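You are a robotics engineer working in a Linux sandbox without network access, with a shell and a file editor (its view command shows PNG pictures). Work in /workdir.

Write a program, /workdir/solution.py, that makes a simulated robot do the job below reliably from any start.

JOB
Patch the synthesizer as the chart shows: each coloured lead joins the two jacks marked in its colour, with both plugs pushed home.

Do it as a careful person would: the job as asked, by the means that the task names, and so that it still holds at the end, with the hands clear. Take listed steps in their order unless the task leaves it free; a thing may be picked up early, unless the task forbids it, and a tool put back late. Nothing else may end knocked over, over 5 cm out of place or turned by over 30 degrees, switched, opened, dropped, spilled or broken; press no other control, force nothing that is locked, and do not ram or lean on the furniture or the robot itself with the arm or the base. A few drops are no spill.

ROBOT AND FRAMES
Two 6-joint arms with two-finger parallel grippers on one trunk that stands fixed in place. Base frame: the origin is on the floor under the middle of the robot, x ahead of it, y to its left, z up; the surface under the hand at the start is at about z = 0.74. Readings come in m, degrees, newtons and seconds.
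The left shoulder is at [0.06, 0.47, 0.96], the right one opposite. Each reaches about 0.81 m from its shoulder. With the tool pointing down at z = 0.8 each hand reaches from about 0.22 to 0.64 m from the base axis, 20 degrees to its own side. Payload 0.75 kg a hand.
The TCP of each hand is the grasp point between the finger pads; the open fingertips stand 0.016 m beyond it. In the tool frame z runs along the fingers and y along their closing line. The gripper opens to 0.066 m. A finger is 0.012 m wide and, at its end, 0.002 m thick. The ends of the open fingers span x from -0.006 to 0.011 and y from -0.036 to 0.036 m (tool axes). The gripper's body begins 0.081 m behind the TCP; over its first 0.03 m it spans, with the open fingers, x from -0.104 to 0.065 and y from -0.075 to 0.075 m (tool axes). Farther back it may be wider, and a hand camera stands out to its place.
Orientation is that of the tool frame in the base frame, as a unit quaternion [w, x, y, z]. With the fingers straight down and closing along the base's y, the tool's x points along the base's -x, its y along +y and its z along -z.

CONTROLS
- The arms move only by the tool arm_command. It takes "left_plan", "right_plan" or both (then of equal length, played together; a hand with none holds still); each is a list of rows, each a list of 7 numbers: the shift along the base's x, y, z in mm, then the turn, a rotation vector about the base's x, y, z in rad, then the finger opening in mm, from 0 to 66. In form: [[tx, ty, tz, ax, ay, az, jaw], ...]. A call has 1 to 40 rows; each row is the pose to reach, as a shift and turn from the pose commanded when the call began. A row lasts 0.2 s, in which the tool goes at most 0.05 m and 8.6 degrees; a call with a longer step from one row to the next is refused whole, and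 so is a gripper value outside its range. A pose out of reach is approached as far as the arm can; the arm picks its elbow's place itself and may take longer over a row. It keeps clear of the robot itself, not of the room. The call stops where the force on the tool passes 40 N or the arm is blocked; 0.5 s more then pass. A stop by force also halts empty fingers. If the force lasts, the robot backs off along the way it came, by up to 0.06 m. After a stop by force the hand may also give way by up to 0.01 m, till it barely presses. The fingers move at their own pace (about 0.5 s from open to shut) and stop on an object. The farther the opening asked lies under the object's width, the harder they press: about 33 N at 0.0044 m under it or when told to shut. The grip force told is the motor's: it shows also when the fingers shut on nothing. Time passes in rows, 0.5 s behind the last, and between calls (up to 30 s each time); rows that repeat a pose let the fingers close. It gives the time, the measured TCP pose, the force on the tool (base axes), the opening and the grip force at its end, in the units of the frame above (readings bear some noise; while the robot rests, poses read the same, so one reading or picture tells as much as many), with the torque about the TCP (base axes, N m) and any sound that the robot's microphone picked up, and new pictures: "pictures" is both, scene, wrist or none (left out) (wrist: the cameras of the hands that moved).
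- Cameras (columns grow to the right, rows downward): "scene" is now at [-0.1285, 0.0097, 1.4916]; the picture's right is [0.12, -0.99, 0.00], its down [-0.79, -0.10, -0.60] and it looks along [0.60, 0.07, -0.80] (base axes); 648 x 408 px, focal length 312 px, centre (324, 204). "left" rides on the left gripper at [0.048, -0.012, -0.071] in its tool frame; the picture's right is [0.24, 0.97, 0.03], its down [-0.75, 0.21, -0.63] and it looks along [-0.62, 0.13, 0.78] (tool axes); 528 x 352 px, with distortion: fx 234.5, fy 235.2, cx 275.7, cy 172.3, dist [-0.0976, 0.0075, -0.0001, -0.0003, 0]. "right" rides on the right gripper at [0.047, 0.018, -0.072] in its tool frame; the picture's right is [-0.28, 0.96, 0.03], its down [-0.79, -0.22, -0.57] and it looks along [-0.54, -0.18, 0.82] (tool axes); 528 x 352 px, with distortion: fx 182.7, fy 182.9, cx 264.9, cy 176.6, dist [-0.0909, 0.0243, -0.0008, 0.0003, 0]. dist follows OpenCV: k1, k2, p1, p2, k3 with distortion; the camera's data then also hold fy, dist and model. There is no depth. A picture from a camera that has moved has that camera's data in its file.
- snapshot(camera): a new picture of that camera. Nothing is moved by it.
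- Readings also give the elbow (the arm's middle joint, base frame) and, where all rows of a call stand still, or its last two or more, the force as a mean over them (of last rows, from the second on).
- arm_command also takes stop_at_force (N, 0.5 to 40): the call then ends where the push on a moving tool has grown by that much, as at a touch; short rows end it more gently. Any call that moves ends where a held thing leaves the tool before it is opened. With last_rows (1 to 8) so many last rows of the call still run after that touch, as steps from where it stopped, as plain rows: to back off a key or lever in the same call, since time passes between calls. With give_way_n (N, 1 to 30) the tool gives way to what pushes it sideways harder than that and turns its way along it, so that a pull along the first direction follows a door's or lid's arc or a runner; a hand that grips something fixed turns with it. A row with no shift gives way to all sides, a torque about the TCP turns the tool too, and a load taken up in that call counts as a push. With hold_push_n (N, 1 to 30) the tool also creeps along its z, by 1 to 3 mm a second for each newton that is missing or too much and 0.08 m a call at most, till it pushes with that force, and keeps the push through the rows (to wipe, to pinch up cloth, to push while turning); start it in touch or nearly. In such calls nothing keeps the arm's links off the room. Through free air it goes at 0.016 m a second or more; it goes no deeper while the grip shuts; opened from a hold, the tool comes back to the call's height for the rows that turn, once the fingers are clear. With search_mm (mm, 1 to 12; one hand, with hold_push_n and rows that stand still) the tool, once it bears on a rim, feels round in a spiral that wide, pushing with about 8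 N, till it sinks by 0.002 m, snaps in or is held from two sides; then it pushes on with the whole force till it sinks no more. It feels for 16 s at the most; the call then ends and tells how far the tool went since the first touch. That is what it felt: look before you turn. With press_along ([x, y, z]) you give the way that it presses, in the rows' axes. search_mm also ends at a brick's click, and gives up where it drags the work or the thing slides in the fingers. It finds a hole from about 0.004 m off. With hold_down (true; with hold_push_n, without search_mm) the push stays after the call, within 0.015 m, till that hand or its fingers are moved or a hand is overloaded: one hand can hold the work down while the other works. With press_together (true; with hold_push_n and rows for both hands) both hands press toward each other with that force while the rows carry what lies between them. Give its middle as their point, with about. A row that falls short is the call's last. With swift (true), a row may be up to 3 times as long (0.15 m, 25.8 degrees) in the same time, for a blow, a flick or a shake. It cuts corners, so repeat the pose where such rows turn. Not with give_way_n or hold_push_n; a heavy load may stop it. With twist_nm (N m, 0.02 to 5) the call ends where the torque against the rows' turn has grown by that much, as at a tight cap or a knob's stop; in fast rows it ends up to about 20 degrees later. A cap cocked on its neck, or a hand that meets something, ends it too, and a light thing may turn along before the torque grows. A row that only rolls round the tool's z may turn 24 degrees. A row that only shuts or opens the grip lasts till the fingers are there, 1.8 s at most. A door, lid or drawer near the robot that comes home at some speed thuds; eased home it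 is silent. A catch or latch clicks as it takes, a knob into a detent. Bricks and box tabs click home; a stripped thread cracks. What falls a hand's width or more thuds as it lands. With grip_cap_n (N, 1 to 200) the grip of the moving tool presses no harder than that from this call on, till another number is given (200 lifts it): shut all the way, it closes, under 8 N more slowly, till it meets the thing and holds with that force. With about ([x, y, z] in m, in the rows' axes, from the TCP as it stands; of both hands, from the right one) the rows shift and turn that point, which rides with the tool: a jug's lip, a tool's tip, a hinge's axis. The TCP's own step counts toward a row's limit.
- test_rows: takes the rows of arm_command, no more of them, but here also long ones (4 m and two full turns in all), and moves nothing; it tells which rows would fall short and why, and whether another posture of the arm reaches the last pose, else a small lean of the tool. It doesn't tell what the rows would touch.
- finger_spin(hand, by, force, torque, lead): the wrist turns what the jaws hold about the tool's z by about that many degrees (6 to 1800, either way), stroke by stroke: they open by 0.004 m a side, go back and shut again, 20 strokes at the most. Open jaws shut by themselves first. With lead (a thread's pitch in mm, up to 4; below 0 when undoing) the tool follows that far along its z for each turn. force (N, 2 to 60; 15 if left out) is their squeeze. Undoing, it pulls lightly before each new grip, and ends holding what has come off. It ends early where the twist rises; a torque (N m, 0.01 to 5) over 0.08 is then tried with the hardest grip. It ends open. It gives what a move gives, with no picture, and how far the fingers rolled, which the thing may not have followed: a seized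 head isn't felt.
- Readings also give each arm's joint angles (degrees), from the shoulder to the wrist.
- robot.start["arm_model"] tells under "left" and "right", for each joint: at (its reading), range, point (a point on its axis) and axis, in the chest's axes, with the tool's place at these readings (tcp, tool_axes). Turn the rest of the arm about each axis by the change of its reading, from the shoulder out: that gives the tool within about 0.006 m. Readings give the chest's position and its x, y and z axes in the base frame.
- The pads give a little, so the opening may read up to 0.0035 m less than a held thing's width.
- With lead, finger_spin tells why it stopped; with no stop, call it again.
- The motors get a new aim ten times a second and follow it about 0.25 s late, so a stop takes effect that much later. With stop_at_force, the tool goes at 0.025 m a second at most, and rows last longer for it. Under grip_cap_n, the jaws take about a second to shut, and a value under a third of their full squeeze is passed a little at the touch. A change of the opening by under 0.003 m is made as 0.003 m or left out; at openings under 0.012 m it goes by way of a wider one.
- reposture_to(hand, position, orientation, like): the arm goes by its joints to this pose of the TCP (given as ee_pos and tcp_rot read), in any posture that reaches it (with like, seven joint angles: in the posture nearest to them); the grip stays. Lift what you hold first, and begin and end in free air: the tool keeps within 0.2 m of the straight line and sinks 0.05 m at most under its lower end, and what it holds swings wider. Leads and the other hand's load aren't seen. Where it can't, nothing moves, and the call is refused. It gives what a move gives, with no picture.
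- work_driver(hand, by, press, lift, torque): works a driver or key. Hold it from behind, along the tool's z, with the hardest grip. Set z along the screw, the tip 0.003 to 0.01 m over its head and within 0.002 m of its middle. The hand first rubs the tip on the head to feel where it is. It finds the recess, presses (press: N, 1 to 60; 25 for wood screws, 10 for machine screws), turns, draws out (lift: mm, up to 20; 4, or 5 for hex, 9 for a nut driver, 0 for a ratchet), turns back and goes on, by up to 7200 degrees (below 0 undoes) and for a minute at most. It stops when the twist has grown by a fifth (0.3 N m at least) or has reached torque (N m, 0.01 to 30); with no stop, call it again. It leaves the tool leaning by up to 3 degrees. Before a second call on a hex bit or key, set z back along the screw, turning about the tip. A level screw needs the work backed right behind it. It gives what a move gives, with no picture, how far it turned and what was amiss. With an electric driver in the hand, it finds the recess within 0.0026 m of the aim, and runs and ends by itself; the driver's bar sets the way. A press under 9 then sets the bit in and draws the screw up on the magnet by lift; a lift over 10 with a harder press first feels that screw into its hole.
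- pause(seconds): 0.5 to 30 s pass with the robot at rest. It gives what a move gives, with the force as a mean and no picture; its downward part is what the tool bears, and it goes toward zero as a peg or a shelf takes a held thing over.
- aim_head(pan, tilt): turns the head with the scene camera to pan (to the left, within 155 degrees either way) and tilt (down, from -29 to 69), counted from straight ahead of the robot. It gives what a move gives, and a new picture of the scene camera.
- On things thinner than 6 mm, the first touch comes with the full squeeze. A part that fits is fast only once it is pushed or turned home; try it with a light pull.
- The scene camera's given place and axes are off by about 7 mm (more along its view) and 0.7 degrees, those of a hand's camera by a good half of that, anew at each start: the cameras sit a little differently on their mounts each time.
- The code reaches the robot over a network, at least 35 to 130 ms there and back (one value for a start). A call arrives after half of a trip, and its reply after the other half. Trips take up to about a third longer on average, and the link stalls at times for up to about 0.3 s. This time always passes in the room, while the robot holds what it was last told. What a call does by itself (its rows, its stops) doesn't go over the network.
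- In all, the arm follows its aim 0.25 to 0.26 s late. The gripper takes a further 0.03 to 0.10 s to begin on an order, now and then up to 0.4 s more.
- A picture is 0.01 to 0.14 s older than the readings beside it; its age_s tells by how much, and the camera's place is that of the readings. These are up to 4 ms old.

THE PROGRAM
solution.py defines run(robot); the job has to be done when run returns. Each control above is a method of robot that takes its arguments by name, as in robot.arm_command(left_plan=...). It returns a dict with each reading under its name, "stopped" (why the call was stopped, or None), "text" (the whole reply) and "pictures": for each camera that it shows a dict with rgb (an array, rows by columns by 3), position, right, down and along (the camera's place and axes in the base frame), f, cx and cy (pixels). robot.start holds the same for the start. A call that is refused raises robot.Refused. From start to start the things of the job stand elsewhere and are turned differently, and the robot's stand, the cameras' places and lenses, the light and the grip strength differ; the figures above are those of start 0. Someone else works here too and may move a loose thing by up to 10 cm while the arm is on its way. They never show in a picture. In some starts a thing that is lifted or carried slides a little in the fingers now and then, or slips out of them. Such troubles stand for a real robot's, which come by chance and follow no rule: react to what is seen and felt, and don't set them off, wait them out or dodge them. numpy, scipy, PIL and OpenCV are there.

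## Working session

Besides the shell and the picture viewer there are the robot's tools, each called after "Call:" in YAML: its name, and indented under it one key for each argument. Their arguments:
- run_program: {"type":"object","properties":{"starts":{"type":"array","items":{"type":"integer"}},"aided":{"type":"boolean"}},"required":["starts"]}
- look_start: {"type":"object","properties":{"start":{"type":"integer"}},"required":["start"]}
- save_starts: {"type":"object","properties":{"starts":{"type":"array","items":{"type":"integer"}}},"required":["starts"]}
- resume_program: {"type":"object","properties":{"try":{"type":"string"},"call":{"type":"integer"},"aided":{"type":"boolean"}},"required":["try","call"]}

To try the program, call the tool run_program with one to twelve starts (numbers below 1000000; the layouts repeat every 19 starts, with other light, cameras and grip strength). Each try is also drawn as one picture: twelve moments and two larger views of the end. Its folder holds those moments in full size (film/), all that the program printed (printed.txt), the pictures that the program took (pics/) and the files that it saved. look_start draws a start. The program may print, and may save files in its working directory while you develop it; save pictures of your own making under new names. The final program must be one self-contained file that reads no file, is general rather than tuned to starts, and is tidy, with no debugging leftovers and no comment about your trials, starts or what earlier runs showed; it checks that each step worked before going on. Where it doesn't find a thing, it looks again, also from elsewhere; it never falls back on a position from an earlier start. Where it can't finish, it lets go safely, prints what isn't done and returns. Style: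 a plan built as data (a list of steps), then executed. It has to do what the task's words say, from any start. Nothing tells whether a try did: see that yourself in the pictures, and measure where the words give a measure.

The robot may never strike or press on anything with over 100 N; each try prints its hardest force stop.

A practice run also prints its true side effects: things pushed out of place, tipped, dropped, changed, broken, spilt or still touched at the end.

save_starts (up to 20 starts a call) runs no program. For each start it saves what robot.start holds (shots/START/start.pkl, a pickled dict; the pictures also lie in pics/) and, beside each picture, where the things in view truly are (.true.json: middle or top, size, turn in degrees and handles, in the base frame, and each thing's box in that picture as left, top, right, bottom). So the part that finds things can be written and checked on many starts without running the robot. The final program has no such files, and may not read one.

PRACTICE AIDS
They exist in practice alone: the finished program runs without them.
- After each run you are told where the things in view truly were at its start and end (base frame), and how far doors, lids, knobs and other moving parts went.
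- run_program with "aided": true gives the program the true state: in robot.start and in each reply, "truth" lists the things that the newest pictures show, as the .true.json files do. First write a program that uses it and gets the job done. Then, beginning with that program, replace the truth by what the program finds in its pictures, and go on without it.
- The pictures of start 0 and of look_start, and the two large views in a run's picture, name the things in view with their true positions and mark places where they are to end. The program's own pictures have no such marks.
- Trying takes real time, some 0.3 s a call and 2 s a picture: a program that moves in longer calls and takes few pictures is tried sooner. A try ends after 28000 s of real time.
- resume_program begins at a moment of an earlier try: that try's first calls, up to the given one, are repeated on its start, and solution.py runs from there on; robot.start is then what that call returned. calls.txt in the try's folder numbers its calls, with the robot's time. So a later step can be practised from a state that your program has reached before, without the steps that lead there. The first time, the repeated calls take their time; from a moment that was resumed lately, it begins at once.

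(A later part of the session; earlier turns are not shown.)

```bash
cd /workdir && cat src/hand.py src/arm.py
```

```text
# ---------------------------------------------------------------------------------------------- from hand to hand

PIN_SLANT = 1.25
PIVOT = -0.008 * UP    # the point about which a plug turns between the fingertips
BLOOM = 1.02           # so much larger a plug looks between the dark fingers


def upright(values):
    """Plug poses from place, lean about x and y, and the heading of the hand that holds it."""
    return pose(turn(values[..., 3:6] * LEVEL) @ leaning(values[..., 5], 0), values[..., :3])


def rolled(plug, angle):
    return plug @ pose(about(Z, -angle))


def dangling(arm, place):
    """A plug that hangs straight down, for an arm that comes to it from its shoulder."""
    return pose(leaning(bearing(place - arm.kin.shoulder), 0), place)


def holding(arm, plug):
    """Joint angles that bring the held plug to a pose."""
    return arm.kin.solve(plug @ inverse(arm.held))


def droop(room, plug):
    """How plainly the cable leaves a plug away from the hand on its x side, from -1 to 1."""
    pull = -UP if room.anchor is None else unit(unit((room.jacks[room.anchor] - plug[..., :3, 3]) * LEVEL) * 0.5 - UP)
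    return -dot(pull, plug[..., :3, 0])


def ill_hung(room, catcher, plugs):
    """The cost of a lead's end hanging other than just clear of the loops, where it might fall off the table or is hard to catch."""
    ends = hanging(plugs, room.size)[:, -2]
    local = apply(inverse(room.panel), ends)
    return (excess(-local[:, 0], 0.04, 0.04) + excess(-ends[:, 0], -0.38, 0.04) + ((local[:, 2] - 0.17) / 0.025) ** 2
            + excess(length(ends - catcher.kin.shoulder), 0.69, 0.03))


def spare_cable(room, plug):
    return slack(room.tail(plug), room.tail(room.home(room.anchor)))


def meeting_place(room, side):
    return [0.4, 0.1 * side, 1.23] if room.anchor is None else room.jacks[room.anchor] + [-0.14, 0, 0.18]


def ill_placed(room, catcher, plugs):
    """The cost of places for the hands to meet at a plug."""
    if room.anchor is None:
        return ill_hung(room, catcher, plugs)
    return excess(spare_cable(room, plugs), 0.06, 0.03) + (length(plugs[:, :3, 3] - meeting_place(room, 0)) / 0.08) ** 2


def see_plug(rig, arm, colour, shots, guesses, spread, slack, part=WHOLE):
    """Add a new shot to the earlier ones, and fit the plug to them all, from one guess after another until it is plain."""
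    shots.insert(0, rig.shot(arm, colour, part))
    guesses, most, best = np.reshape(guesses, (-1, 4, 4)), 0.44 - 0.05 * min(rig.retries, 3), None
    for guess in guesses:
        plug, scores = find_plug(shots, guess, spread, slack)
        oddness = 0.15 * length(guess[:3, 2] - guesses[0, :3, 2]) + excess(length(apply(inverse(guess), plug[:3, 3]) / spread[2:]), 1.5, 4.5)
        score = scores[0] + 0.2 * max(scores[1:], default=0) - oddness * (len(guesses) > 1)
        if score > most:
            most, best = score + 0.02, plug
        if score > 0.7:
            break
    if best is None:
        raise Trouble("the %s hand does not see the %s plug" % (arm.hand, colour))
    return best


def plan_take(rig, arm, plug, hold, slant):
    """How an arm best takes a plug that is in the air: the plug's pose rolled to suit, and the slant."""
    def cost(v):
        near, far = (arm.kin.solve(grasp(rolled(plug, v[:, 0]), hold, v[:, 1], short)) for short in (0, 0.05))
        return (crowding(rig, {arm: near}, {arm: hold.jaw}) + arm.kin.strain(far) + ((v[:, 1] - slant) / hold.freedom) ** 2
                + 0.3 * length(far - arm.q) + (v[:, 0] / 0.3) ** 2)

    roll, slant = feasible(rig, cost, [0, slant], [0.6, 0.7 * hold.freedom], 200, 5)
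    return rolled(plug, roll), slant


def side_view(rig, arm, plug, hold, slant, short, fixed=None, aside=0.6):
    """Joint angles from which an arm sees a plug from another side than it will take it from."""
    shares = np.array([-1, -0.75, -0.5, 0.5, 0.75, 1])
    postures = arm.kin.solve(grasp(rolled(plug, shares * aside), hold, slant, short))
    costs = crowding(rig, {arm: postures}, wary=0.01, fixed=fixed) - 2.4 * np.abs(shares) - rig.retries * DICE.random(6)
    if costs.min() > UNBEARABLE:
        raise Trouble("there is no room for the %s hand to look" % arm.hand)
    return postures[np.argmin(costs)]


def take(rig, arm, hold, slant, plug, play):
    rig.go(arm, grasp(plug, hold, slant, 0.015), grasp(plug, hold, slant), speed=0.04)
    close_on(rig, arm, hold, plug, plug[:3, 0], play)


def plan_meeting(rig, giver, hold, slant):
    """Where a hand takes a plug over: the plug's pose as the giver holds it, as the taker will, and the slant."""
    room, taker = rig.room, rig.other(giver)

    def cost(v):
        given = upright(v)
        taken = rolled(given, v[:, 6] - v[:, 5])
        postures = {giver: holding(giver, given), taker: taker.kin.solve(grasp(taken, hold, v[:, 7]))}
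        total = (crowding(rig, postures, {giver: 1000 * giver.hold.width + 10, taker: hold.jaw})
                 + sum(taker.kin.strain(taker.kin.solve(grasp(taken, hold, v[:, 7], short))) for short in (-0.012, 0.06))
                 + giver.kin.strain(holding(giver, given @ pose(position=[0.04, 0, 0]))) + ((v[:, 7] - slant) / hold.freedom) ** 2
                 + excess(-droop(room, given), -0.1, 0.1) + excess(np.cos(v[:, 6] - v[:, 5]), -0.3, 0.15))
        if hold is READY:
            total += (excess(-droop(room, taken), -0.15, 0.1) + excess(-np.cos(v[:, 6] - v[:, 5]), 0.8, 0.2)
                      + length(v[:, 3:5] if room.anchor is None else (v[:, 3:5] - [0.16 * taker.side, 0.37]) / 0.15) ** 2)
        return total + ill_placed(room, giver if hold is READY else taker, given)

    place = meeting_place(room, taker.side)
    leans = [(0, 0.2)] if hold is READY else [(0, 0.3), (0, 1.2), (0.8 * giver.side, 0.5)]
    values = feasible(rig, cost, [[*place, *lean, -giver.side * a, giver.side * (2.1 - a), slant] for lean in leans for a in (0.6, 1.4)],
                      [0.05, 0.06, 0.03, 0.2, 0.2, 0.4, 0.4, hold.freedom], 800, 14)
    return upright(values), rolled(upright(values), values[6] - values[5]), values[7]


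def see_own(rig, arm, colour, guess, spread):
    """The pose in the tool's frame of a plug between the fingers, or None. A white one takes on any colour there."""
    view = rig.look(arm).at(arm.mount)
    if colour == "white":
        core = sample(view.rgb, view.project(apply(guess, np.outer(np.linspace(-0.034, -0.002, 10), UP)))).astype(np.float32)
        view.rgb = view.rgb * (110 / arm.tint.gain / (1 + core[np.argsort(core.sum(axis=1))[5:]].mean(axis=0)))
    plug, scores = find_plug([Shot(view, arm.tint, colour, rig.room.size * BLOOM, OWN, KNOWN)], guess, spread)
    return plug if scores[0] > 0.25 else None


def see_held(rig, arm, colour, doubt=0.002):
    """Where a hand sees its own plug, which is unsure by `doubt` along the plug, and how far it has slid (None: not seen)."""
    held = see_own(rig, arm, colour, centred(arm.held, arm.hold), [0.002, 0.015, 0.002, 0.001, doubt])
    if held is None:
        return arm.held, None
    sight, change = unit(held[:3, 3] - arm.mount[:3, 3]), apply(held, PIVOT) - apply(arm.held, PIVOT)
    weights = held[:3, :3] * [1, 1, 0.002 / doubt]
    back = dot(sight @ weights, change @ weights) / (1.5 + length(sight @ weights) ** 2)
    return shifted(held, -sight * back), abs(np.cross(sight, change)[1])


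def see_slant(rig, arm, colour, doubt):
    """A hand's own camera cannot tell how its plug slants, but the other hand's can."""
    guess = arm.tool @ arm.held
    plug, scores = find_plug([rig.shot(rig.other(arm), colour, FRONT_ONLY)], guess, [doubt, 0.003, 0.003, 0.003, 0.003])
    if scores[0] > 0.45:
        arm.held = arm.held @ pose(about(Y, np.arcsin(dot(plug[:3, 2], guess[:3, 0]))), PIVOT) @ pose(position=-PIVOT)
    arm.held, slid = see_held(rig, arm, colour, 0.025 * doubt)
    station = apply(inverse(arm.held), UP * READY.depth)[2]
    if not ((slid is not None or scores[0] > 0.45) and 0.21 < arm.held[0, 2] < 0.56 and abs(station - READY.station) < 0.007):
        arm.hold = ASKEW


def show_plug(rig, arm, colour):
    """Hold a plug that may have turned in the fingers before the other hand's camera."""
    helper = rig.other(arm)
    beside = pose(position=[-0.01, -0.04 * np.sign(helper.mount[1, 3]) * bool(helper.hold), 0])

    def postures(v):
        tool = grasp(rolled(upright(v), v[..., 6] - v[..., 5]), BY_PIN, v[..., 7], 0.055) @ beside
        return {arm: holding(arm, upright(v)), helper: helper.kin.solve(tool)}

    def cost(v):
        return (crowding(rig, postures(v), wary=0.01) + (np.cos(v[:, 6] - v[:, 5]) / 0.3 + 1) ** 2
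                + ((v[:, 7] - PIN_SLANT) / 0.3) ** 2 + 5 * dot(v[:, 3:5], v[:, 3:5]) + 0.5 * ill_placed(rig.room, helper, upright(v)))

    helper.jaw = 0.0 if helper.hold else WIDE
    travel(rig, postures(feasible(rig, cost, [*meeting_place(rig.room, 0), 0, 0, -arm.side, arm.side, PIN_SLANT],
                                  [0.05, 0.06, 0.03, 0.2, 0.2, 0.4, 0.4, 0.2], 600, 12)), 0.15)
    see_slant(rig, arm, colour, 0.25)


def hand_over(rig, giver, colour, hold, slant):
    """Pass the plug that one hand holds to the other hand. That hand looks until two of its views agree."""
    taker, pivot = rig.other(giver), UP * giver.hold.station
    if rig.retries % 3 == 2:
        giver.held = giver.gripped    # it may wrongly have been seen as turned
    given, taken, slant = plan_meeting(rig, giver, hold, slant)
    taker.jaw, shots, offering = hold.jaw + 16, [], holding(giver, given)
    travel(rig, {giver: offering, taker: side_view(rig, taker, taken, hold, slant, 0.07, offering)}, 0.15)
    rig.call("pause", seconds=0.5)
    guesses = given @ pose(about(Y, np.array([0, 0.4, -0.4, 0.8, -0.8, 1.2, -1.2, 1.6, -1.6])), pivot) @ pose(position=-pivot)
    plug = see_plug(rig, taker, colour, shots, guesses, [0.2, 0.07, 0.007, 0.007, 0.007], 0.0005, giver.hold.part)
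    if dot(plug[:3, 2], given[:3, 2]) < np.cos(0.35):
        giver.held = centred(inverse(giver.tool) @ plug, giver.hold)
        raise Trouble("the %s plug has turned in the %s hand" % (colour, giver.hand))
    plug, slant = plan_take(rig, taker, pose(frame(plug[:3, 2], taken[:3, 0]), plug[:3, 3]), hold, slant)
    taker.jaw = hold.jaw
    for look in range(3):
        if look == 1:
            rig.move({taker: [side_view(rig, taker, plug, hold, slant, 0.03, aside=0.35)]}, 0.06)
        else:
            rig.go(taker, *grasp(plug, hold, slant, np.array([0.05, 0.025])[bool(look):]))
        before, plug = plug, see_plug(rig, taker, colour, shots, plug, [0.1, 0.1, 0.004, 0.004, 0.004], 0.0005, giver.hold.part)
        del shots[1:]
        if length(plug[:3, 2] - before[:3, 2]) < 0.1 and length(plug[:3, 3] - before[:3, 3]) < 0.007:
            break
    take(rig, taker, hold, slant, plug, 0.00058 + 0.00015 * rig.retries if hold is READY else 0.0025)
    let_go(rig, giver, 1000 * giver.hold.width + 10)
    rig.go(giver, shifted(giver.tool, given[:3, 0] * 0.025))
    giver.jaw = WIDE if hold is READY else giver.jaw
    rig.go(giver, shifted(giver.tool, given[:3, 0] * 0.015))
    if hold is READY:
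        see_slant(rig, taker, colour, 0.08)


def watch_swing(rig, arm, colour, plug):
    """A dangling plug's pose amid its swing, and how far it swings toward the hand and away."""
    seen, phases = [], []
    for _ in range(4):
        phases.append(rig.call("pause", seconds=0.65)["time"] * np.sqrt(9.81 / CABLE_LENGTH))
        seen.append(see_plug(rig, arm, colour, [], plug, [0.04, 0.06, 0.008, 0.008, 0.002], 0.001))
    terms = np.vstack([vector(1, np.cos(phases), np.sin(phases)), 0.1 * np.eye(3)[1:]])
    waves = np.linalg.lstsq(terms, np.vstack([apply(inverse(plug), np.array(seen)[:, :3, 3]), np.zeros((2, 3))]))[0]
    return pose(frame(np.mean(seen, axis=0)[:3, 2], plug[:3, 0]), apply(plug, waves[0])), length(waves[1:, 0])


def hang_anew(rig, worker):
    """Let the lead dangle in another place."""
    helper = rig.other(worker)

    def cost(v):
        return (crowding(rig, {worker: holding(worker, upright(v))}, wary=0.02, fixed=parked(helper))
                + ill_hung(rig.room, helper, upright(v)) + excess(-droop(rig.room, upright(v)), -0.15, 0.1) + 4 * dot(v[:, 3:5], v[:, 3:5]))

    values = feasible(rig, cost, [*meeting_place(rig.room, 0), 0, 0.2, -0.8 * worker.side], [0.03, 0.04, 0.03, 0.2, 0.2, 0.4])
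    travel(rig, {worker: holding(worker, upright(values)), helper: parked(helper)}, 0.15)


def catch_other_end(rig, worker, colour):
    """While the working hand holds one plug up, the other hand takes the dangling one by its pin."""
    helper, shots = rig.other(worker), []
    if rig.retries or ill_hung(rig.room, helper, (worker.tool @ worker.held)[None]) > 6:
        hang_anew(rig, worker)
    plug, slant = plan_take(rig, helper, dangling(helper, hanging(worker.tool @ worker.held, rig.room.size)[-2]), BY_PIN, PIN_SLANT)
    helper.jaw = WIDE
    travel(rig, {helper: side_view(rig, helper, shifted(plug, UP * 0.035), BY_PIN, 1.1, 0.08)})
    crooks = pose(turn(0.6 * np.vstack([np.zeros(3), heading(np.arange(6))])), -UP * 0.05) @ pose(position=UP * 0.05)
    plug = see_plug(rig, helper, colour, shots, plug @ crooks, [0.15, 0.15, 0.025, 0.025, 0.015], 0.004)
    for short in (0.05, 0.025):
        plug, slant = plan_take(rig, helper, plug, BY_PIN, PIN_SLANT)
        travel(rig, {helper: helper.kin.solve(grasp(plug, BY_PIN, slant, short))}, 0.1)
        plug = see_plug(rig, helper, colour, shots, plug, [0.15, 0.15, 0.008, 0.008, 0.006], 0.004)
    for _ in range(6):
        plug, swing = watch_swing(rig, helper, colour, plug)
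        if swing < 0.004:
            break
    helper.jaw = BY_PIN.jaw
    take(rig, helper, BY_PIN, slant, shifted(plug, plug[:3, 0] * 0.0015), 0.004)


def take_cable(rig, worker, colour):
    """While the working hand draws the cable out from the first plug, the other hand takes its middle."""
    room, helper = rig.room, rig.other(worker)
    foot = room.tail(room.home(room.anchor))[:3, 3]

    def middles(v):
        chord = room.tail(upright(v))[..., :3, 3] - foot
        return pose(frame(-chord, -heading(v[..., 6])), foot + 0.44 * chord + UP * 0.025)

    def cost(v):
        near, far = (helper.kin.solve(grasp(middles(v), BY_CABLE, v[:, 7], short)) for short in (-0.02, 0.07))
        return (crowding(rig, {worker: holding(worker, upright(v)), helper: near}, {helper: BY_CABLE.jaw}, 0.03)
                + arm_crowding(room, helper, far, WIDE, 0.02) + excess(np.abs(near[:, 3::2]), 2.0, 0.3).sum(axis=1)
                + excess(spare_cable(room, upright(v)), 0.03, 0.01) + excess(-droop(room, upright(v)), -0.3, 0.15)
                + dot(v[:, 3:5], v[:, 3:5]) + ((v[:, 7] - PIN_SLANT) / BY_CABLE.freedom) ** 2 + ((v[:, 2] - foot[2] - 0.17) / 0.03) ** 2)

    values = feasible(rig, cost, [*(foot + [-0.12, 0.08 * worker.side, 0.17]), 0, 0.4, -0.8 * worker.side, 0.8 * worker.side, PIN_SLANT],
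                      [0.05, 0.06, 0.03, 0.2, 0.2, 0.4, 0.4, 0.2], 600, 12)
    helper.jaw, middle, offering = WIDE, middles(values), holding(worker, upright(values))
    travel(rig, {worker: offering, helper: side_view(rig, helper, middle, BY_CABLE, values[7], 0.08, offering)}, 0.15)
    shot = rig.shot(helper, colour)
    points, plain = trace_cable(shot, apply(middle, np.outer(np.linspace(-0.025, 0.025, 11), UP)),
                                unit(np.cross(middle[:3, 2], middle[:3, 3] - shot.view.eye)))
    travel(rig, {helper: helper.kin.solve(grasp(middle, BY_CABLE, values[7], 0.07))}, 0.1)
    points, again = trace_cable(rig.shot(helper, colour), points, unit(points - shot.view.eye))
    if min(plain, again) < 0.33:
        raise Trouble("the %s hand does not see the %s cable" % (helper.hand, colour))
    middle, slant = plan_take(rig, helper, pose(frame(points[-1] - points[0], middle[:3, 0]), points[5]), BY_CABLE, PIN_SLANT)
    helper.jaw = BY_CABLE.jaw
    rig.go(helper, grasp(middle, BY_CABLE, slant, 0.035), grasp(middle, BY_CABLE, slant))
    close_on(rig, helper, BY_CABLE, middle, middle[:3, 0])


# ---------------------------------------------------------------------------------------------- the arms

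STIFFNESS = np.array([45.0, 215.0, 220.0, 55.0, 88.0, 15.0])     # N m per rad that a joint lags its aim
STICTION = np.radians([0.31, 0.53, 0.39, 0.09, 0.07, 0.27])       # lag at which a joint begins to move
SAG = np.array([0.0, 0.64, 0.62, 0.73, 0.78, 0.0])               # share of the arm's weight that makes it sag
WIDE = 66.0


class Arm:
    """One arm: where it truly is, what it holds, and the aims that bring its soft, sticky joints to a place."""

    def __init__(self, hand, start):
        self.hand, self.side = hand, 1 if hand == "left" else -1
        self.kin = Kinematics(start["arm_model"][hand], pose(np.array(start["chest axes"]).T, start["chest position"]))
        self.offset, self.way, self.lag_error = np.zeros(6), np.zeros(6), np.zeros((2, 6))
        self.jaw, self.tint, self.stuck = WIDE, Tint(), False
        self.hold, self.held = None, None    # the kind of hold on a plug, and that plug's pose in the tool's frame
        self.gripped = None                  # that pose as the fingers shut
        self.picture = start["pictures"][hand]
        self.update(start)
        self.told_mount = self.mount = inverse(self.kin.forward(self.reading)) @ View(self.picture).told
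        self.guess_aim()

    def update(self, reply):
        joints = self.kin.read(reply[self.hand + "_joint angles"])
        tool = self.kin.forward(joints)
        axes, pivots = self.kin.axes(joints)
        slope = np.cross(axes, tool[:3, 3] - pivots).T
        self.reading = joints + np.linalg.pinv(slope, 0.05) @ (reply[self.hand + "_ee_pos"] - tool[:3, 3])
        self.opening, self.force = reply[self.hand + "_opening"], np.array(reply[self.hand + "_force"])

    def guess_aim(self):
        self.aim, self.aim_known = self.kin.forward(self.reading), False

    @property
    def q(self):
        return self.reading + self.offset

    @property
    def tool(self):
        return self.kin.forward(self.q)

    @property
    def view(self):
        return View(self.picture, self.tool @ self.mount)

    def grips(self, hold):
        """Whether the shut fingers stand as far apart as they do in this hold."""
        return max(hold.width - 0.0048, 0.0009) < self.opening < hold.width + 0.0025

    def lag(self, q, way):
        """How far the aim has to lie beyond q for joints that arrive there going this way (-1, 0, 1)."""
        learnt = (self.lag_error[0] * (1 - way) + self.lag_error[1] * (1 + way)) / 2
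        return -SAG * self.kin.weight(q) / STIFFNESS + way * STICTION + learnt

    def straight(self, *tools):
        """Joint angles along straight lines through tool poses."""
        path = [self.q]
        for tool in tools:
            first = self.kin.forward(path[-1])
            change = np.r_[rotvec(tool[:3, :3] @ first[:3, :3].T), tool[:3, 3] - first[:3, 3]]
            count = 1 + int(max(length(change[:3]) / 0.1, length(change[3:]) / 0.015))
            path.extend(self.kin.solve(nudged(first, np.outer(np.arange(1, count + 1) / count, change))))
        if self.kin.leeway(np.array(path[1:])).min() < -0.1 or np.abs(np.diff(path, axis=0)).max() > 1.0:
            raise Trouble("the %s arm cannot go straight there" % self.hand)
        return path[1:]

    def aims(self, path, loads):
        """The poses to command for joint angles and added joint torques."""
        aims, last = [], self.q
        for q, load in zip(path, loads):
            moving = np.abs(q - last) > 0.0012
            self.way = np.where(moving, np.sign(q - last), self.way if aims else 0.0)
            last = np.where(moving, q, last)
            aims.append(self.kin.forward(q - self.offset + self.lag(q, self.way) + load / STIFFNESS))
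        return aims

    def row(self, aim):
        return np.r_[(aim[:3, 3] - self.aim[:3, 3]) * 1000, rotvec(aim[:3, :3] @ self.aim[:3, :3].T), self.jaw].tolist()

    def learn_lag(self, goal):
        """After a free move, take up what the joints that moved fell short by."""
        short = goal - self.q
        for joint in np.nonzero((self.way != 0) & (np.abs(short) < 0.025))[0]:
            self.lag_error[int(self.way[joint] > 0), joint] += 0.08 * short[joint]
        self.lag_error = np.clip(self.lag_error, -0.015, 0.015)


class Rig:
    """Both arms and the head, with what is known of the room."""

    def __init__(self, robot):
        self.robot, self.reply = robot, robot.start
        self.arms = [Arm(hand, robot.start) for hand in ("left", "right")]
        self.head_picture, self.head_error, self.head_tint = robot.start["pictures"]["scene"], pose(), Tint()
        self.room, self.snapped = None, False
        self.retries = 0    # how often the action at hand has failed

    def call(self, control, **arguments):
        try:
            self.reply = getattr(self.robot, control)(**arguments)
        except self.robot.Refused as refusal:
            raise Trouble("%s was refused: %s" % (control, refusal))
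        for arm in self.arms:
            arm.update(self.reply)
        self.snapped |= "snap" in str(self.reply.get("heard"))
        return self.reply

    def check_holds(self):
        for arm in self.arms:
            if arm.hold and not arm.grips(arm.hold):
                raise Trouble("the %s hand has lost its hold" % arm.hand)

    def other(self, arm):
        return self.arms[arm is self.arms[0]]

    @property
    def scene(self):
        view = View(self.head_picture)
        return view.at(view.told @ self.head_error)

    def look_round(self):
        self.head_picture = self.robot.snapshot(camera="scene")["pictures"]["scene"]
        return self.scene

    def look(self, arm):
        arm.picture = self.robot.snapshot(camera=arm.hand)["pictures"][arm.hand]
        return arm.view

    def shot(self, arm, colour, part=WHOLE, favour=KNOWN):
        return Shot(self.look(arm), arm.tint, colour, self.room.size, part, favour)

    def fix_aim(self, arm):
        """In free air: give the arm an aim in absolute terms, so that it is known exactly."""
        if not arm.aim_known:
            aim = arm.kin.forward(arm.reading + arm.lag(arm.q, np.zeros(6)))
            self.call("reposture_to", hand=arm.hand, position=aim[:3, 3].tolist(),
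                      orientation=np.roll(Rotation.from_matrix(aim[:3, :3]).as_quat(), 1).tolist(),
                      like=list(self.reply[arm.hand + "_joint angles"]))
            arm.aim, arm.aim_known = aim, True

    def command(self, aims):
        """Send one aim a row to each of the given arms."""
        plans = {arm.hand + "_plan": [arm.row(aim) for aim in aims[arm]] for arm in aims}
        steps = np.diff(list(plans.values()), axis=1, prepend=0)
        reply = self.call("arm_command", swift=bool(np.any((length(steps[..., :3]) > 48) | (length(steps[..., 3:6]) > 0.145))), **plans)
        hitch = reply["stopped"] or ("out of reach" in reply["text"] and "out of reach")
        for arm in aims:
            arm.aim = aims[arm][-1]
            if hitch:
                arm.stuck = arm.hand in hitch
                arm.guess_aim()
        if hitch:
            raise Trouble("a move was stopped: %s" % hitch)

    def play(self, paths, loads=0.0):
        """Take arms through one set of joint angles a row."""
        count = max(len(path) for path in paths.values())
        for first in range(0, count, 40):
            part = slice(first, first + 40)
            self.command({arm: arm.aims(path[part], np.broadcast_to(loads, (count, 6))[part]) for arm, path in paths.items()})

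    def move(self, paths, speed=0.2, free=True):
        """Take arms along equally many joint waypoints, easing in and out; `speed` is the top speed in m/s."""
        corners = np.array([np.vstack([arm.q, path]) for arm, path in paths.items()]).swapaxes(0, 1)
        dense = np.vstack([corners[:1]] + [np.linspace(a, b, 2 + int(np.abs(b - a).max() / 0.1))[1:]
                                           for a, b in zip(corners, corners[1:])]).swapaxes(0, 1)
        steps = np.diff([arm.kin.forward(joints) for arm, joints in zip(paths, dense)], axis=1)
        spin = min(0.55, 0.15 + 4 * speed)
        clock = np.r_[0, np.cumsum(1e-6 + np.max([length(steps[..., :3, 3]) / speed,
                                                  length(length(steps[..., :3, :3])) / np.sqrt(2) / spin,
                                                  np.abs(np.diff(dense, axis=1)).max(axis=2) / (1.3 * spin)], axis=(0, 1)))]
        count = int(np.ceil(clock[-1] / 0.2)) + 2
        pace = np.minimum(1, np.minimum(np.arange(1, count + 1) / 2, np.arange(count, 0, -1) / 3 - 0.2))
        times = np.cumsum(pace) / pace.sum() * clock[-1]
        self.play({arm: np.column_stack([np.interp(times, clock, joint) for joint in joints.T])
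                   for arm, joints in zip(paths, dense)})
        for arm, path in paths.items():
            if free and arm.aim_known:
                arm.learn_lag(path[-1])

    def go(self, arm, *tools, speed=0.06, free=True):
        self.move({arm: arm.straight(*tools)}, speed, free)

    def grip(self, arm, jaw):
        arm.jaw = float(jaw)
        self.command({arm: [arm.aim]})
```

```bash
cd /workdir && cat src/pick.py; cat build.py; cat exp/full.py exp/harness.py
```

```text
# ---------------------------------------------------------------------------------------------- picking a plug up

# Ways to hold a plug: where along it, how far beyond the TCP, the opening before (mm), the width held, how
# freely the fingers' slant may be chosen, and the part that still shows.
Hold = namedtuple("Hold", "station depth jaw width freedom part")
BY_PIN = Hold(0.020, 0.009, 38.0, 2 * PIN_RADIUS, 0.22, BODY_ONLY)       # to hand it over
BY_BODY = Hold(-0.013, 0.009, 28.0, 2 * BODY_RADIUS, 0.45, ENDS_ONLY)    # crosswise, as it is lifted from the table
READY = Hold(-0.016, 0.009, 28.0, 2 * BODY_RADIUS, 0.025, FRONT_ONLY)    # along the fingers, to plug it in
ASKEW = READY._replace(freedom=0.45)                                     # the same, but to be gripped afresh
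BY_CABLE = Hold(0.0, 0.005, 36.0, 2 * CABLE_RADIUS, 0.3, WHOLE)          # the cable's middle, to keep it off the jack
PAD_GIVE = 0.00118
Pick = namedtuple("Pick", "cost arm hold plug tool entry jaw")
SCAN_SPOTS = [(x, y * side) for x, y in ((0.04, 0.28), (-0.12, 0.28), (0.2, 0.3), (0.0, 0.09), (-0.13, 0.09), (0.16, 0.1))
              for side in (1, -1)]


def grasp(plug, hold, slant, short=0.0):
    """The tool pose for a hold from the plug's x side, fingers `slant` off its axis, stopping `short` of it."""
    axes = about(Y, -slant)
    return plug @ pose(axes, vector(short, 0, hold.station) - axes @ [0.002, 0, hold.depth])


def centred(held, hold):
    """A plug's pose in the tool's frame once the fingers have drawn it into their middle plane."""
    axes = about(Y, np.arctan2(held[0, 2], held[2, 2]))
    return pose(axes, apply(held, UP * hold.station) * [1, 0, 1] - axes[:, 2] * hold.station)


def close_on(rig, arm, hold, plug, away, play=0.0025):
    """Shut the fingers on a plug. If they miss it, or their opening is off by more than `play` (m), draw back along `away`."""
    rig.grip(arm, 0)
    if not arm.grips(hold) or abs(arm.opening + PAD_GIVE - hold.width * rig.room.size) > play:
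        rig.grip(arm, 1000 * hold.width + 10)
        rig.go(arm, shifted(arm.tool, away * 0.05))
        raise Trouble("the %s hand got no good hold" % arm.hand)
    arm.hold = hold
    arm.held = arm.gripped = centred(inverse(arm.tool) @ plug, hold)


def let_go(rig, arm, jaw):
    arm.hold = None
    rig.grip(arm, jaw)


def track_panel(rig):
    """See from the head whether the synthesizer has moved, and where to."""
    room, view = rig.room, rig.look_round()
    panel, _, score = find_panel(view, room.panel[2, 3], [room.size])
    if score > 0.35 and length(apply(panel, JACKS) - apply(room.panel, JACKS)).max() > 0.01:
        room.panel = panel
    seen = sight_panel(view, room.panel, room.size, (0.01, 0.01))
    if seen and len(seen[1]) >= 4:
        was, now = room.jacks[seen[1]], view.on_plane(seen[2], room.panel[:3, 3])
        arms, others = was - was.mean(axis=0), now - now.mean(axis=0)
        spin = about(Z, np.cross(arms, others)[:, 2].sum() / (dot(arms, others).sum() + 0.005))
        if np.median(length(now - was)) > 0.0015:
            room.panel = pose(spin, now.mean(axis=0) - spin @ was.mean(axis=0)) @ room.panel


def overlook(rig):
    """Take the arms aside and see from the head where the synthesizer and the chart are now."""
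    travel(rig, {arm: parked(arm) for arm in rig.arms})
    track_panel(rig)
    chart, size, score = find_chart(rig.scene, rig.head_tint, rig.room.table)
    if score > 0.45:
        rig.room.chart, rig.room.chart_size = chart, size


def thick_spots(room, shot, centre, reach, least, off_panel):
    """Places as high as a lying plug where a shot shows the lead's colour as thick as a plug, the plainest first."""
    step = 0.002
    points = centre * LEVEL + sheet(np.arange(-reach[0], reach[0], step), np.arange(-reach[1], reach[1], step),
                                    room.table + BODY_RADIUS * room.size)
    top = sample(shot.like, shot.view.project(points)) * (shot.view.depth(points) > 0)
    top = cv2.morphologyEx(top, cv2.MORPH_TOPHAT, np.ones((18, 18)))
    strength = cv2.GaussianBlur(top, (0, 0), 0.004 / step) - cv2.GaussianBlur(top, (0, 0), 0.013 / step)
    strength *= room.shows_table(shot.view.eye, points, off_panel)
    if room.anchor is not None:
        strength *= length(np.cross(unit(points - shot.view.eye), apply(room.home(room.anchor), BODY_MIDDLE) - shot.view.eye)) > 0.014
    peaks = (strength >= cv2.dilate(strength, np.ones((7, 7)))) & (strength > least)
    return points[peaks][np.argsort(-strength[peaks])]


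def raised_spots(room, shots, centre):
    """Places at any height where all shots show the lead's colour as thick as a plug, the plainest first."""
    steps = np.arange(-0.11, 0.11, 0.003)
    points = centre * LEVEL + vector(steps[:, None, None], steps[:, None], room.table + np.arange(0.006, 0.15, 0.003))
    radii = np.array([sample(cv2.distanceTransform(np.uint8(shot.like > 0.45), cv2.DIST_L2, 5), shot.view.project(points))
                      * shot.view.depth(points) / shot.view.f[0] for shot in shots]) / (BODY_RADIUS * room.size)
    least = radii.min(axis=0)
    peaks = (least >= maximum_filter(least, 5)) & (least > 0.55) & (radii.max(axis=0) < 1.6)
    spots = points[peaks][np.argsort(np.abs(least[peaks] - 1))]
    return spots[room.chart_gap(spots) > 0.005]


def loose_plugs(room, shots, centre):
    """The plugs that the shots show near a place, as [(pose, score)], best first."""
    found = []

    def fit(spot, axes, spread):
        if all(length(apply(plug, BODY_MIDDLE) - spot) > 0.007 for plug, score in found if score > 0.65):
            points = spot + axes * BODY_LENGTH * 0.55 + DICE.normal(size=axes.shape) * spread[:1:-1] * 1.3
            best = np.argmax(np.mean([shot.scores(points, axes) for shot in shots], axis=0))
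            plug = find_plug(shots, pose(frame(axes[best], UP), points[best]), spread)[0]
            for plug in plug, find_plug(shots, plug @ pose(about(X, np.pi), 2 * BODY_MIDDLE * room.size), spread)[0]:
                scores = [shot.merits(plug[None, :3, 3], plug[None, :3, 2], strict=True) + 0.2 * min(shot.trailing(plug), 0) for shot in shots]
                if room.anchor is None or length(apply(plug, BODY_MIDDLE) - apply(room.home(room.anchor), BODY_MIDDLE)) > 0.015:
                    found.append((plug, np.mean(scores) - (0.5 * np.std(scores) + 0.03) * (spread is not LYING)))

    for shot in shots:
        for spot in thick_spots(room, shot, centre, (0.13, 0.13), 0.33, True)[:6]:
            fit(spot, heading(DICE.uniform(0, 7, 500)), LYING)
    if all(score < 0.75 for _, score in found):
        for spot in raised_spots(room, shots, centre)[:10]:
            fit(spot, unit(DICE.normal(size=(3000, 3))), np.array([0.2, 0.2, 0.003, 0.003, 0.003]))
    found.sort(key=lambda entry: -entry[1])
    return [entry for i, entry in enumerate(found) if entry[1] > 0.4 and all(
        length(apply(entry[0], BODY_MIDDLE) - apply(better[0], BODY_MIDDLE)) > 0.011 for better in found[:i])]


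def view_spot(rig, arm, spot, colour, aside):
    """A close shot of a place, from `aside` (rad) of the line to the arm's shoulder."""
    outward = bearing(spot - arm.kin.shoulder)
    eye = spot + 0.19 * unit(UP - 0.42 * heading(outward + aside))

    def tools(v):
        axes = turn(v[..., :3] * LEVEL) @ leaning(v[..., 2], 0)
        return pose(axes, spot - axes[..., 2] * v[..., 3:])

    def cost(v):
        return (crowding(rig, {arm: arm.kin.solve(tools(v))}, wary=0.02) + (v[:, 2] - outward) ** 2
                + (length(apply(tools(v), arm.mount[:3, 3]) - eye) / 0.025) ** 2)

    arm.jaw = WIDE
    travel(rig, {arm: arm.kin.solve(tools(feasible(rig, cost, [0, 0, outward, 0.115], [0.25, 0.25, 0.4, 0.015], 200)))})
    return rig.shot(arm, colour, favour=1)


def plan_picks(rig, arm, hold, plug, shots):
    """Ways for an arm to take a loose plug: straight down, or down where it is thin and then along it, parting its neighbours."""
    usual, thin = [1.4, 0, 0, 0, 0.0015], [(station - hold.station, 12.5) for station in (0.018, -0.042)]
    clutter = [(shot.view, shot.tint.likeness(shot.image, None)) for shot in shots]

    def tools(v):
        slant, roll, twist, along, short = v.T
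        pivot = UP * hold.station
        return grasp(plug @ pose(about(Z, roll) @ about(X, twist), pivot + vector(0, 0, along)) @ pose(position=-pivot), hold, slant, short)

    def cost(v):
        def crowded(along, short, opening):
            return crowding(rig, {arm: arm.kin.solve(tools(v + [0, 0, 0, along, short]))}, {arm: opening})

        landing = apply(tools(v + [0, 0, 0, entry, 0]), tread)
        litter = np.min([sample(image, view.project(landing), 1) for view, image in clutter], axis=0)
        return (np.maximum(crowded(0, 0, max(jaw, 1000 * hold.width + 6)), crowded(entry, 0, jaw) + 1.5 if entry else 0)
                + 0.5 * crowded(entry, 0.04, jaw + 8) + 15 * litter.mean(axis=1) + 1.5 * (jaw < 13)
                + length((v - usual) / [0.45, 0.25, 0.03 if entry else 0.3, 0.003, 0.0015]) ** 2 + excess(np.abs(v[:, 2]), 0.4, 0.1))

    for entry, jaw in [(0, 1000 * hold.width + 10)] + [way for way in thin if abs(way[0]) < 0.04]:
        tread = sheet(np.linspace(-0.004, 0.01, 5), np.outer([-1, 1], jaw / 2000 + np.array([-0.001, 0.001, 0.003])).ravel(),
                      hold.depth + 0.002).reshape(-1, 3)
        values, least = minimise(cost, usual, [0.4, 0.25, 0.03 if entry else 0.3, 0.002, 0.001], 300)
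        values[4] = min(values[4], 0.0015 - 0.001 * min(rig.retries, 2))    # rather touch the table than stay above the plug
        yield Pick(least, arm, hold, plug, tools(values), entry, jaw)
        if least < 3:
            return


def search_lead(rig, colour, worker):
    """Look for a loose plug of a lead, first where the head sees its colour, and choose how to take it."""
    room, best, seen = rig.room, None, []
    shot = Shot(rig.scene, rig.head_tint, colour, room.size)
    spots = list(thick_spots(room, shot, vector(0.53, 0, 0), (0.34, 0.6), 0.22, colour == "white")[:4])
    for number, spot in enumerate(spots + [apply(room.panel, vector(x, y, 0.007 - CASE_HEIGHT)) for x, y in SCAN_SPOTS]):
        if best and best.cost < 8 * max(1, number - len(spots)):
            break
        on_top = rig.scene.on_plane(rig.scene.project(spot), room.panel[:3, 3]) if number < len(spots) else spot + UP * CASE_HEIGHT
        spot = on_top if room.gap(on_top) < 0.008 else spot
        if any(length(spot - other) < 0.05 for other in seen):
            continue
        seen.append(spot)
        looker = min(rig.arms, key=lambda arm: length(spot - arm.kin.shoulder))
        if length(rig.other(looker).tool[:3, 3] - spot) < 0.35:
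            travel(rig, {rig.other(looker): parked(rig.other(looker))})
        shots = [view_spot(rig, looker, spot, colour, aside) for aside in (-0.8, 0.8)]
        for plug, score in loose_plugs(room, shots, spot)[:2]:
            for arm in [arm for arm in rig.arms if length(plug[:3, 3] - arm.kin.shoulder) < 0.78]:
                for pick in plan_picks(rig, arm, BY_BODY if arm is worker or rig.retries in (2, 4) else BY_PIN, plug, shots):
                    pick = pick._replace(cost=pick.cost + excess(-score, -0.8, 0.08) + 2 * (arm is worker))
                    best = pick if best is None or pick.cost < best.cost else best
    if best is None or best.cost > 80:
        raise Trouble("no %s plug was found that can be picked up" % colour)
    return best


def lift_lead(rig, arm):
    """Straight up, a lead slips out from under its neighbours and does not drag them."""
    rig.move({arm: [nearby(rig, arm, shifted(arm.tool, UP * height), 0.05) for height in (0.12, 0.24, 0.35)]}, 0.15)


def pick_up(rig, colour, worker):
    """Lift a loose plug of a lead: the working hand takes its body, the other hand its pin. If that keeps failing, move the lead."""
    overlook(rig)
    _, arm, hold, plug, tool, entry, jaw = search_lead(rig, colour, worker)
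    if length(rig.other(arm).tool[:3, 3] - plug[:3, 3]) < 0.35:
        travel(rig, {rig.other(arm): parked(rig.other(arm))})
    relative, away = inverse(plug) @ tool, unit(np.cross(tool[:3, 1], plug[:3, 2]))
    approach = arm.kin.solve(shifted(tool, np.outer([0.045, 0.03, 0.014], away)))
    arm.jaw = min(np.linspace(jaw + 4, hold.jaw + 6, 5), key=lambda wide: crowding(rig, {arm: approach}, {arm: wide}).max() - 0.1 * wide)
    travel(rig, {arm: approach[0]})
    for short in (0.03, 0.014):
        rig.go(arm, shifted(plug @ relative, away * short))
        seen, scores = find_plug([rig.shot(arm, colour)], plug, [0.02, 0.05, 0.0007, 0.002, 0.002])
        if scores[0] > 0.4:
            plug = seen
        elif scores[0] < 0.3 - 0.1 * rig.retries:    # a finger may hide much of it
            raise Trouble("the %s plug is no longer where it was seen" % colour)
    arm.jaw, landing = jaw, shifted(plug @ relative, plug[:3, 2] * entry)
    rig.go(arm, shifted(landing, away * 0.014))
    rig.go(arm, landing, speed=0.03, free=False)
    if abs(entry) > 0.005:
        rig.grip(arm, 1000 * hold.width + 7)
        rig.go(arm, plug @ relative, speed=0.03, free=False)
    if dot((arm.tool - plug @ relative)[:3, 3], away) > 0.006:
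        rig.grip(arm, arm.jaw + 14)
        rig.go(arm, shifted(arm.tool, away * 0.045))
        raise Trouble("something lies in the way of the %s plug" % colour)
    close_on(rig, arm, hold, plug, away)
    rig.go(arm, shifted(arm.tool, away * 0.045))
    if rig.room.anchor is None:
        lift_lead(rig, arm)
    if hold is BY_BODY and arm is not worker:
        put_down(rig, arm)
        raise Trouble("the %s lead had to be laid elsewhere first" % colour)


def put_down(rig, arm):
    """Lay the held plug on the table beside the synthesizer, or on the panel if its lead is plugged in there."""
    room = rig.room
    spot = apply(room.panel, [0.03, 0.3 * arm.side, -0.03]) if room.anchor is None else room.jacks[room.anchor] + [-0.07, 0, 0.06]
    tool = pose(leaning(bearing(spot - arm.kin.shoulder), 0.4), spot)
    for height in (0.35, 0.17, 0.0) if room.anchor is None else (0.0,):
        travel(rig, {arm: nearby(rig, arm, shifted(tool, UP * height), 0.04), rig.other(arm): parked(rig.other(arm))}, 0.15)
    let_go(rig, arm, WIDE)
    withdraw(rig, arm, 3)
import sys,base64,os
# build.py exp [try call]
open('/workdir/solution.py','w').write('def run(robot): print("BUILD FAILED")')
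mods=open('/workdir/src/ORDER').read().split()
s=''.join(open(f'/workdir/src/{m}.py').read() for m in mods)
s+=''.join(open(f'/workdir/exp/{e}.py').read() for e in ['harness']+sys.argv[1].split(','))
if len(sys.argv)>2:
    s+=f"\nRESUME_CALL={sys.argv[3]}\nSTATE={base64.b64encode(open(f'/workdir/runs/{sys.argv[2]}/state_{sys.argv[3]}.bin','rb').read())!r}\n"
else: s+="\nRESUME_CALL=0\nSTATE=None\n"
s+="LEADS=%s\nLIMIT=%s\n"%(os.environ.get('LEADS',9),os.environ.get('LIMIT',12))
s+="FORCE=%r\n"%os.environ.get("FORCE","").split()
open('/workdir/solution.py','w').write(s)
compile(s,'solution.py','exec')
import sys, time
def _f(x, k=1, n=1):
    return " ".join(("%%.%df" % n) % v for v in np.ravel(x) * k)
def _caller(d=2):
    f = sys._getframe(d)
    while f.f_code.co_name in ("feasible", "w", "<lambda>", "<genexpr>", "go", "reach", "<listcomp>"): f = f.f_back
    return f.f_code.co_name
def _wrap(owner, name, after):
    d = owner if isinstance(owner, dict) else None
    f = d[name] if d else getattr(owner, name)
    def w(*a, **k):
        t0 = time.process_time(); r = f(*a, **k); after(_caller(), r, time.process_time() - t0, *a, **k); return r
    if d: d[name] = w
    else: setattr(owner, name, w)
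VIEWS, FITS, G = {}, [], globals()
def _seen(who, v, dt, rig, arm=None):
    v.picture["n"] = PROXY.n
    VIEWS[PROXY.n] = dict(who=who if who != "shot" else _caller(4), cam=arm.hand if arm else "scene", place=v.place, tool=arm.tool if arm else None, jaw=arm.opening if arm else 0, colour=NOW[0],
                          picture={**v.picture, "rgb": cv2.imencode(".jpg", v.rgb, [cv2.IMWRITE_JPEG_QUALITY, 96, cv2.IMWRITE_JPEG_SAMPLING_FACTOR, cv2.IMWRITE_JPEG_SAMPLING_FACTOR_444])[1]})
def _fit(who, r, dt, shots, guess, spread, *a, **k):
    FITS.append(dict(who=who, n=[s.view.picture["n"] for s in shots], colour=shots[0].colour, guess=guess, spread=spread, plug=r[0], scores=r[1]))
    d = inverse(guess) @ r[0]
    if who != "fitted": note("  fit", who, _f(r[1], 1, 2), "d", _f(d[:3, 3], 1e3), "tilt", _f(d[:2, 2], 57.3))
def _min(who, r, dt, *a, **k):
    if who not in ("plan_seating", "find_chart", "search_plug"): note("  opt", who, "%.1f" % r[1], _f(r[0], 1, 2) if len(r[0]) < 12 else "", "cpu %.1f" % dt)
def _move(who, r, dt, rig, paths, *a, **k):
    note("  mv", who, *["%s %s e %s F %s o %.1f" % (m.hand[0], _f(m.tool[:3, 3], 1e3, 0), _f((m.tool - m.kin.forward(p[-1]))[:3, 3], 1e3), _f(rig.reply[m.hand + "_force"], 1, 0), m.opening * 1e3) for m, p in paths.items()])
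def _held(arm): return "held %s phi %.1f" % (_f(arm.held[:3, 3], 1e3), np.degrees(np.arctan2(arm.held[0, 2], arm.held[2, 2])))
NOW = [None]
_wrap(Rig, "look", _seen); _wrap(Rig, "look_round", _seen); _wrap(G, "find_plug", _fit); _wrap(G, "minimise", _min); _wrap(Rig, "move", _move)
_wrap(Rig, "grip", lambda who, r, dt, rig, arm, jaw: note("  grip", arm.hand[0], jaw, "%.1f" % (arm.opening * 1e3), "F", _f(rig.reply[arm.hand + "_force"], 1, 0)))
_wrap(G, "close_on", lambda who, r, dt, rig, arm, *a: note("  closed", _held(arm)))
_wrap(G, "sight_panel", lambda who, r, dt, v, panel, *a: note("  rings", who, r and len(r[1])))
_wrap(G, "watch_swing", lambda who, r, dt, rig, arm, c, p: note("  swing %.1f" % (r[1] * 1e3), _f(apply(inverse(p), r[0][:3, 3]), 1e3)))
def _tip(rig, p):
    d = apply(p, UP * PIN_LENGTH * rig.room.size) - rig.room.jacks; return _f(d[np.argmin(length(d))], 1e3)
_wrap(G, "loose_plugs", lambda who, r, dt, *a: note("  loose", [(_f(p[:3, 3], 1e3, 0), round(s, 2)) for p, s in r]))
SEAT = [None]
def _st(): s = SEAT[0]; return _f(about(Z, -s.forward) @ s.tip, 1e3)
_wrap(Seating, "__init__", lambda who, r, dt, s, *a: SEAT.__setitem__(0, s))
def _aimed(who, r, dt, s, *a): note("  aim", _held(s.arm), "fix", _f(apply(s.fix, s.arm.tool[:3, 3]) - s.arm.tool[:3, 3], 1e3), "tip", _st())
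_wrap(Seating, "take_aim", _aimed)
def _sh(who, r, dt, rig, arm, colour, *a):
    note("  held " + who, _f(r[0][:3, 3], 1e3), "lat %.1f slid %.1f" % (np.degrees(r[0][1, 2]), -1 if r[1] is None else r[1] * 1e3), _f(FITS[-1]["scores"], 1, 2))
    FITS[-1]["plug"] = arm.tool @ r[0]
_wrap(G, "see_held", _sh)
_wrap(G, "see_slant", lambda who, r, dt, rig, arm, *a: note("  slant", _held(arm), _f(FITS[-2]["scores"], 1, 2)))
def _stroked(who, r, dt, s, aside, h):
    note("  @", "dry" if h > 0 else "dip", _st(), "F", _f(s.rig.reply[s.arm.hand + "_force"], 1, 0))
def _missed(who, r, dt, s, n, *a):
    if who == "find_hole" and (n[-1] == 12 or s.tip[2] < -0.006):
        note("  @ deep", _st(), n[-1])
        if s.tip[2] > -0.006: s.rig.look(s.arm)
def _laid(who, r, dt, rig, *a): rig.look_round()
_wrap(Seating, "press", _missed); _wrap(G, "lay_cable", lambda who, r, dt, rig, h, *a: rig.look(h))
_wrap(Seating, "stroke", _stroked)
_wrap(Seating, "press", lambda who, r, dt, s, n, *a: note("  @ press", n[-1], a, "SNAP" * s.rig.snapped, _st(), "lean", _f((about(Z, -s.forward) @ (s.fix @ s.arm.tool @ s.arm.held)[:3, 2])[:2], 57.3), "F", _f(s.rig.reply[s.arm.hand + "_force"], 1, 0)))
def _announce(name):
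    f = G[name]
    def w(rig, *a, **k):
        note(name.upper(), *[getattr(x, "hand", x) for x in a if isinstance(x, (str, int, Arm))]); return f(rig, *a, **k)
    G[name] = w
for _n in ("pick_up", "hand_over", "catch_other_end", "plug_in", "recover", "show_plug", "put_down", "shed_cable", "take_cable", "lay_cable", "hang_anew", "unplug"): _announce(_n)
_advance = advance
def advance(rig, step, *a):
    NOW[0] = step.colour
    if step.colour in FORCE and rig.room.anchor is not None and rig.other(a[0]).hold is BY_PIN:
        FORCE.remove(step.colour); print("NOT a trouble: forced drop"); let_go(rig, rig.other(a[0]), WIDE); a[2][pick_up] = 2; overlook(rig)
    if 'body' in FORCE: FORCE.remove('body'); a[2][pick_up] = 2
    if TROUBLES[0] >= LIMIT: raise Exception("too many troubles")
    for arm in rig.arms: arm.picture = {**arm.picture, "rgb": arm.picture["rgb"] * 0}
    rig.head_picture = {**rig.head_picture, "rgb": rig.head_picture["rgb"] * 0}; rig.reply = {**rig.reply, "pictures": None}
    checkpoint((rig, PLAN)); return _advance(rig, step, *a)
def main(robot, state):
    global PLAN
    try:
        if state:
            rig, PLAN = state; rig.retries = 0; [a.__dict__.update(stuck=False, gripped=a.held) for a in rig.arms]; PLAN = make_plan({s.colour: s.jacks for s in PLAN})
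        else:
            rig = Rig(robot); survey_room(rig); PLAN = make_plan(study_chart(rig))
        rig.room.__dict__ = {**Room(None, None).__dict__, **rig.room.__dict__}
        todo = [s for s in PLAN if not all(j in rig.room.seated for j in s.jacks)][:LEADS]
        for step in todo * (1 if state else 2):
            carry_out(rig, step)
            if not all(j in rig.room.seated for j in step.jacks): print("GAVE UP", step.colour)
        overlook(rig)
        print("SEATED", len(rig.room.seated), rig.room.loose or "")
    finally:
        pickle.dump((VIEWS, FITS), open("views.pkl", "wb"))
_wrap(G, "search_lead", lambda who, r, dt, *a: note("  chosen %.1f" % r.cost, r.arm.hand, _f(r.plug[:3, 3], 1e3, 0), "entry", _f(r.entry, 1e3, 0), r.jaw))

def _standing(who, r, dt, s): FITS[-1]["plug"] = s.arm.tool @ FITS[-1]["plug"]; note("  @ standing", r is not None and _f(about(Z, -s.forward) @ ((s.fix @ r)[:3, 3] - s.home[:3, 3]), 1e3), _f(FITS[-1]["scores"], 1, 2))
_wrap(Seating, "see_standing", _standing)
_wrap(G, "let_go", lambda who, r, dt, rig, arm, *a: who == "plug_in" and rig.look(arm))
_wrap(Seating, "push_home", lambda who, r, dt, s, *a: r or print("NOT SNAPPED"))
_wrap(Seating, "pull_out", lambda who, r, dt, s: note("  pulled", r))
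_wrap(Seating, "brush", lambda who, r, dt, s, *a: note("  @ brushed", _f(a, 1e3)))

TROUBLES = [0]
_wrap(G, "recover", lambda *a: TROUBLES.__setitem__(0, TROUBLES[0] + 1))
def _aimed2(who, r, dt, s): who == "unplug" and s.rig.look_round()
_wrap(Seating, "pull_out", _aimed2); _wrap(G, "lift_lead", lambda who, r, dt, rig, arm: who == "unplug" and rig.look_round())
def _traced(who, r, dt, shot, p, way):
    VIEWS[PROXY.n]["trace"] = r[0]; note("  trace %.2f" % r[1], _f(r[0][5] - p[5], 1e3))
_wrap(G, "trace_cable", _traced)


# ---------------------------------------------------------------- development harness
import pickle, builtins, traceback, base64, zlib, io
np.set_printoptions(precision=4, suppress=True, linewidth=200)
rad = np.radians
_out = open("out.txt", "w")
def print(*a, **k): builtins.print(*a, **k, file=_out, flush=True)
class _Pickler(pickle.Pickler):
    def persistent_id(self, o):
        if isinstance(o, Proxy): return "robot"
        if isinstance(o, Hold): return next(n for n in ("BY_PIN", "BY_BODY", "READY", "ASKEW", "BY_CABLE") if globals()[n] is o)
        if isinstance(o, type) and globals().get(o.__name__) is o and o.__module__ == Proxy.__module__: return o.__name__
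class _Unpickler(pickle.Unpickler):
    def persistent_load(self, p): return PROXY if p == "robot" else globals()[p]
def _dumps(o):
    b = io.BytesIO(); _Pickler(b).dump(o); return zlib.compress(b.getvalue(), 1)
def checkpoint(state, tag=""):
    open("state_%d.bin" % PROXY.n, "wb").write(_dumps(state)); print("CHECKPOINT", PROXY.n, tag)
def keep(name, o):
    open("keep_%d_%s.bin" % (PROXY.n, name), "wb").write(_dumps(o))
def note(*a):
    print("[%d t=%.0f]" % (PROXY.n, PROXY.t), *a)
class Proxy:
    def __init__(self, robot):
        self.r = robot; self.start = robot.start; self.Refused = robot.Refused; self.log = []; self.n = RESUME_CALL * (robot.start['time'] > 0); self.t = 0; self.rig = None
    def __getattr__(self, name):
        f = getattr(self.r, name)
        def g(**kw):
            self.n += 1
            r = f(**kw)
            self.t = r.get("time", self.t)
            e = dict(r); e["pictures"] = {c: {**p, "rgb": zlib.crc32(np.ascontiguousarray(p["rgb"]).tobytes())} for c, p in (r.get("pictures") or {}).items()}
            self.log.append((self.n, name, kw, e))
            extra = [l for l in r.get("text", "").split("\n") if any(w in l for w in ("sound", "heard", "short", "stopp", "click", "thud"))]
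            if extra: note("   >>", extra)
            return r
        return g
def run(robot):
    global PROXY
    PROXY = Proxy(robot)
    try:
        main(PROXY, _Unpickler(io.BytesIO(zlib.decompress(base64.b64decode(STATE)))).load() if STATE and PROXY.n else None)
    except Exception:
        print("\n".join(l for l in traceback.format_exc().split("\n")[3:] if l.strip(" ~^"))); builtins.print("EXC")
    finally:
        pickle.dump(PROXY.log, open("log.pkl", "wb"))
def show(arm, goal=None, tag=""):
    t = arm.tool
    e = "" if goal is None else "err %s %s" % (((t - goal)[:3, 3] * 1000).round(1), np.degrees(rotvec(t[:3, :3] @ goal[:3, :3].T)).round(1))
    note(tag, arm.hand, t[:3, 3], e, "q", np.degrees(arm.q).round(), "F", arm.force, "open", arm.opening)
def grasp_on(plug,s,h,phi,depth=.009):
    a=plug[:3,2];h=unit(h-np.dot(h,a)*a)
    ax=frame(a*np.cos(phi)+h*np.sin(phi),a*np.sin(phi)-h*np.cos(phi))
    return pose(ax,plug[:3,3]+a*s-ax@[.002,0,depth])
def moved(T,d): return pose(T[:3,:3],T[:3,3]+d)
def pshow(tag,p,arm,sc=None):
    h=inverse(arm.tool)@p
    note(tag,np.round(sc,2) if sc else '',p[:3,3],p[:3,2],'in',arm.hand,(h[:3,3]*1e3).round(1),np.degrees([np.arctan2(h[0,2],h[2,2]),h[1,2]]).round(1))
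```

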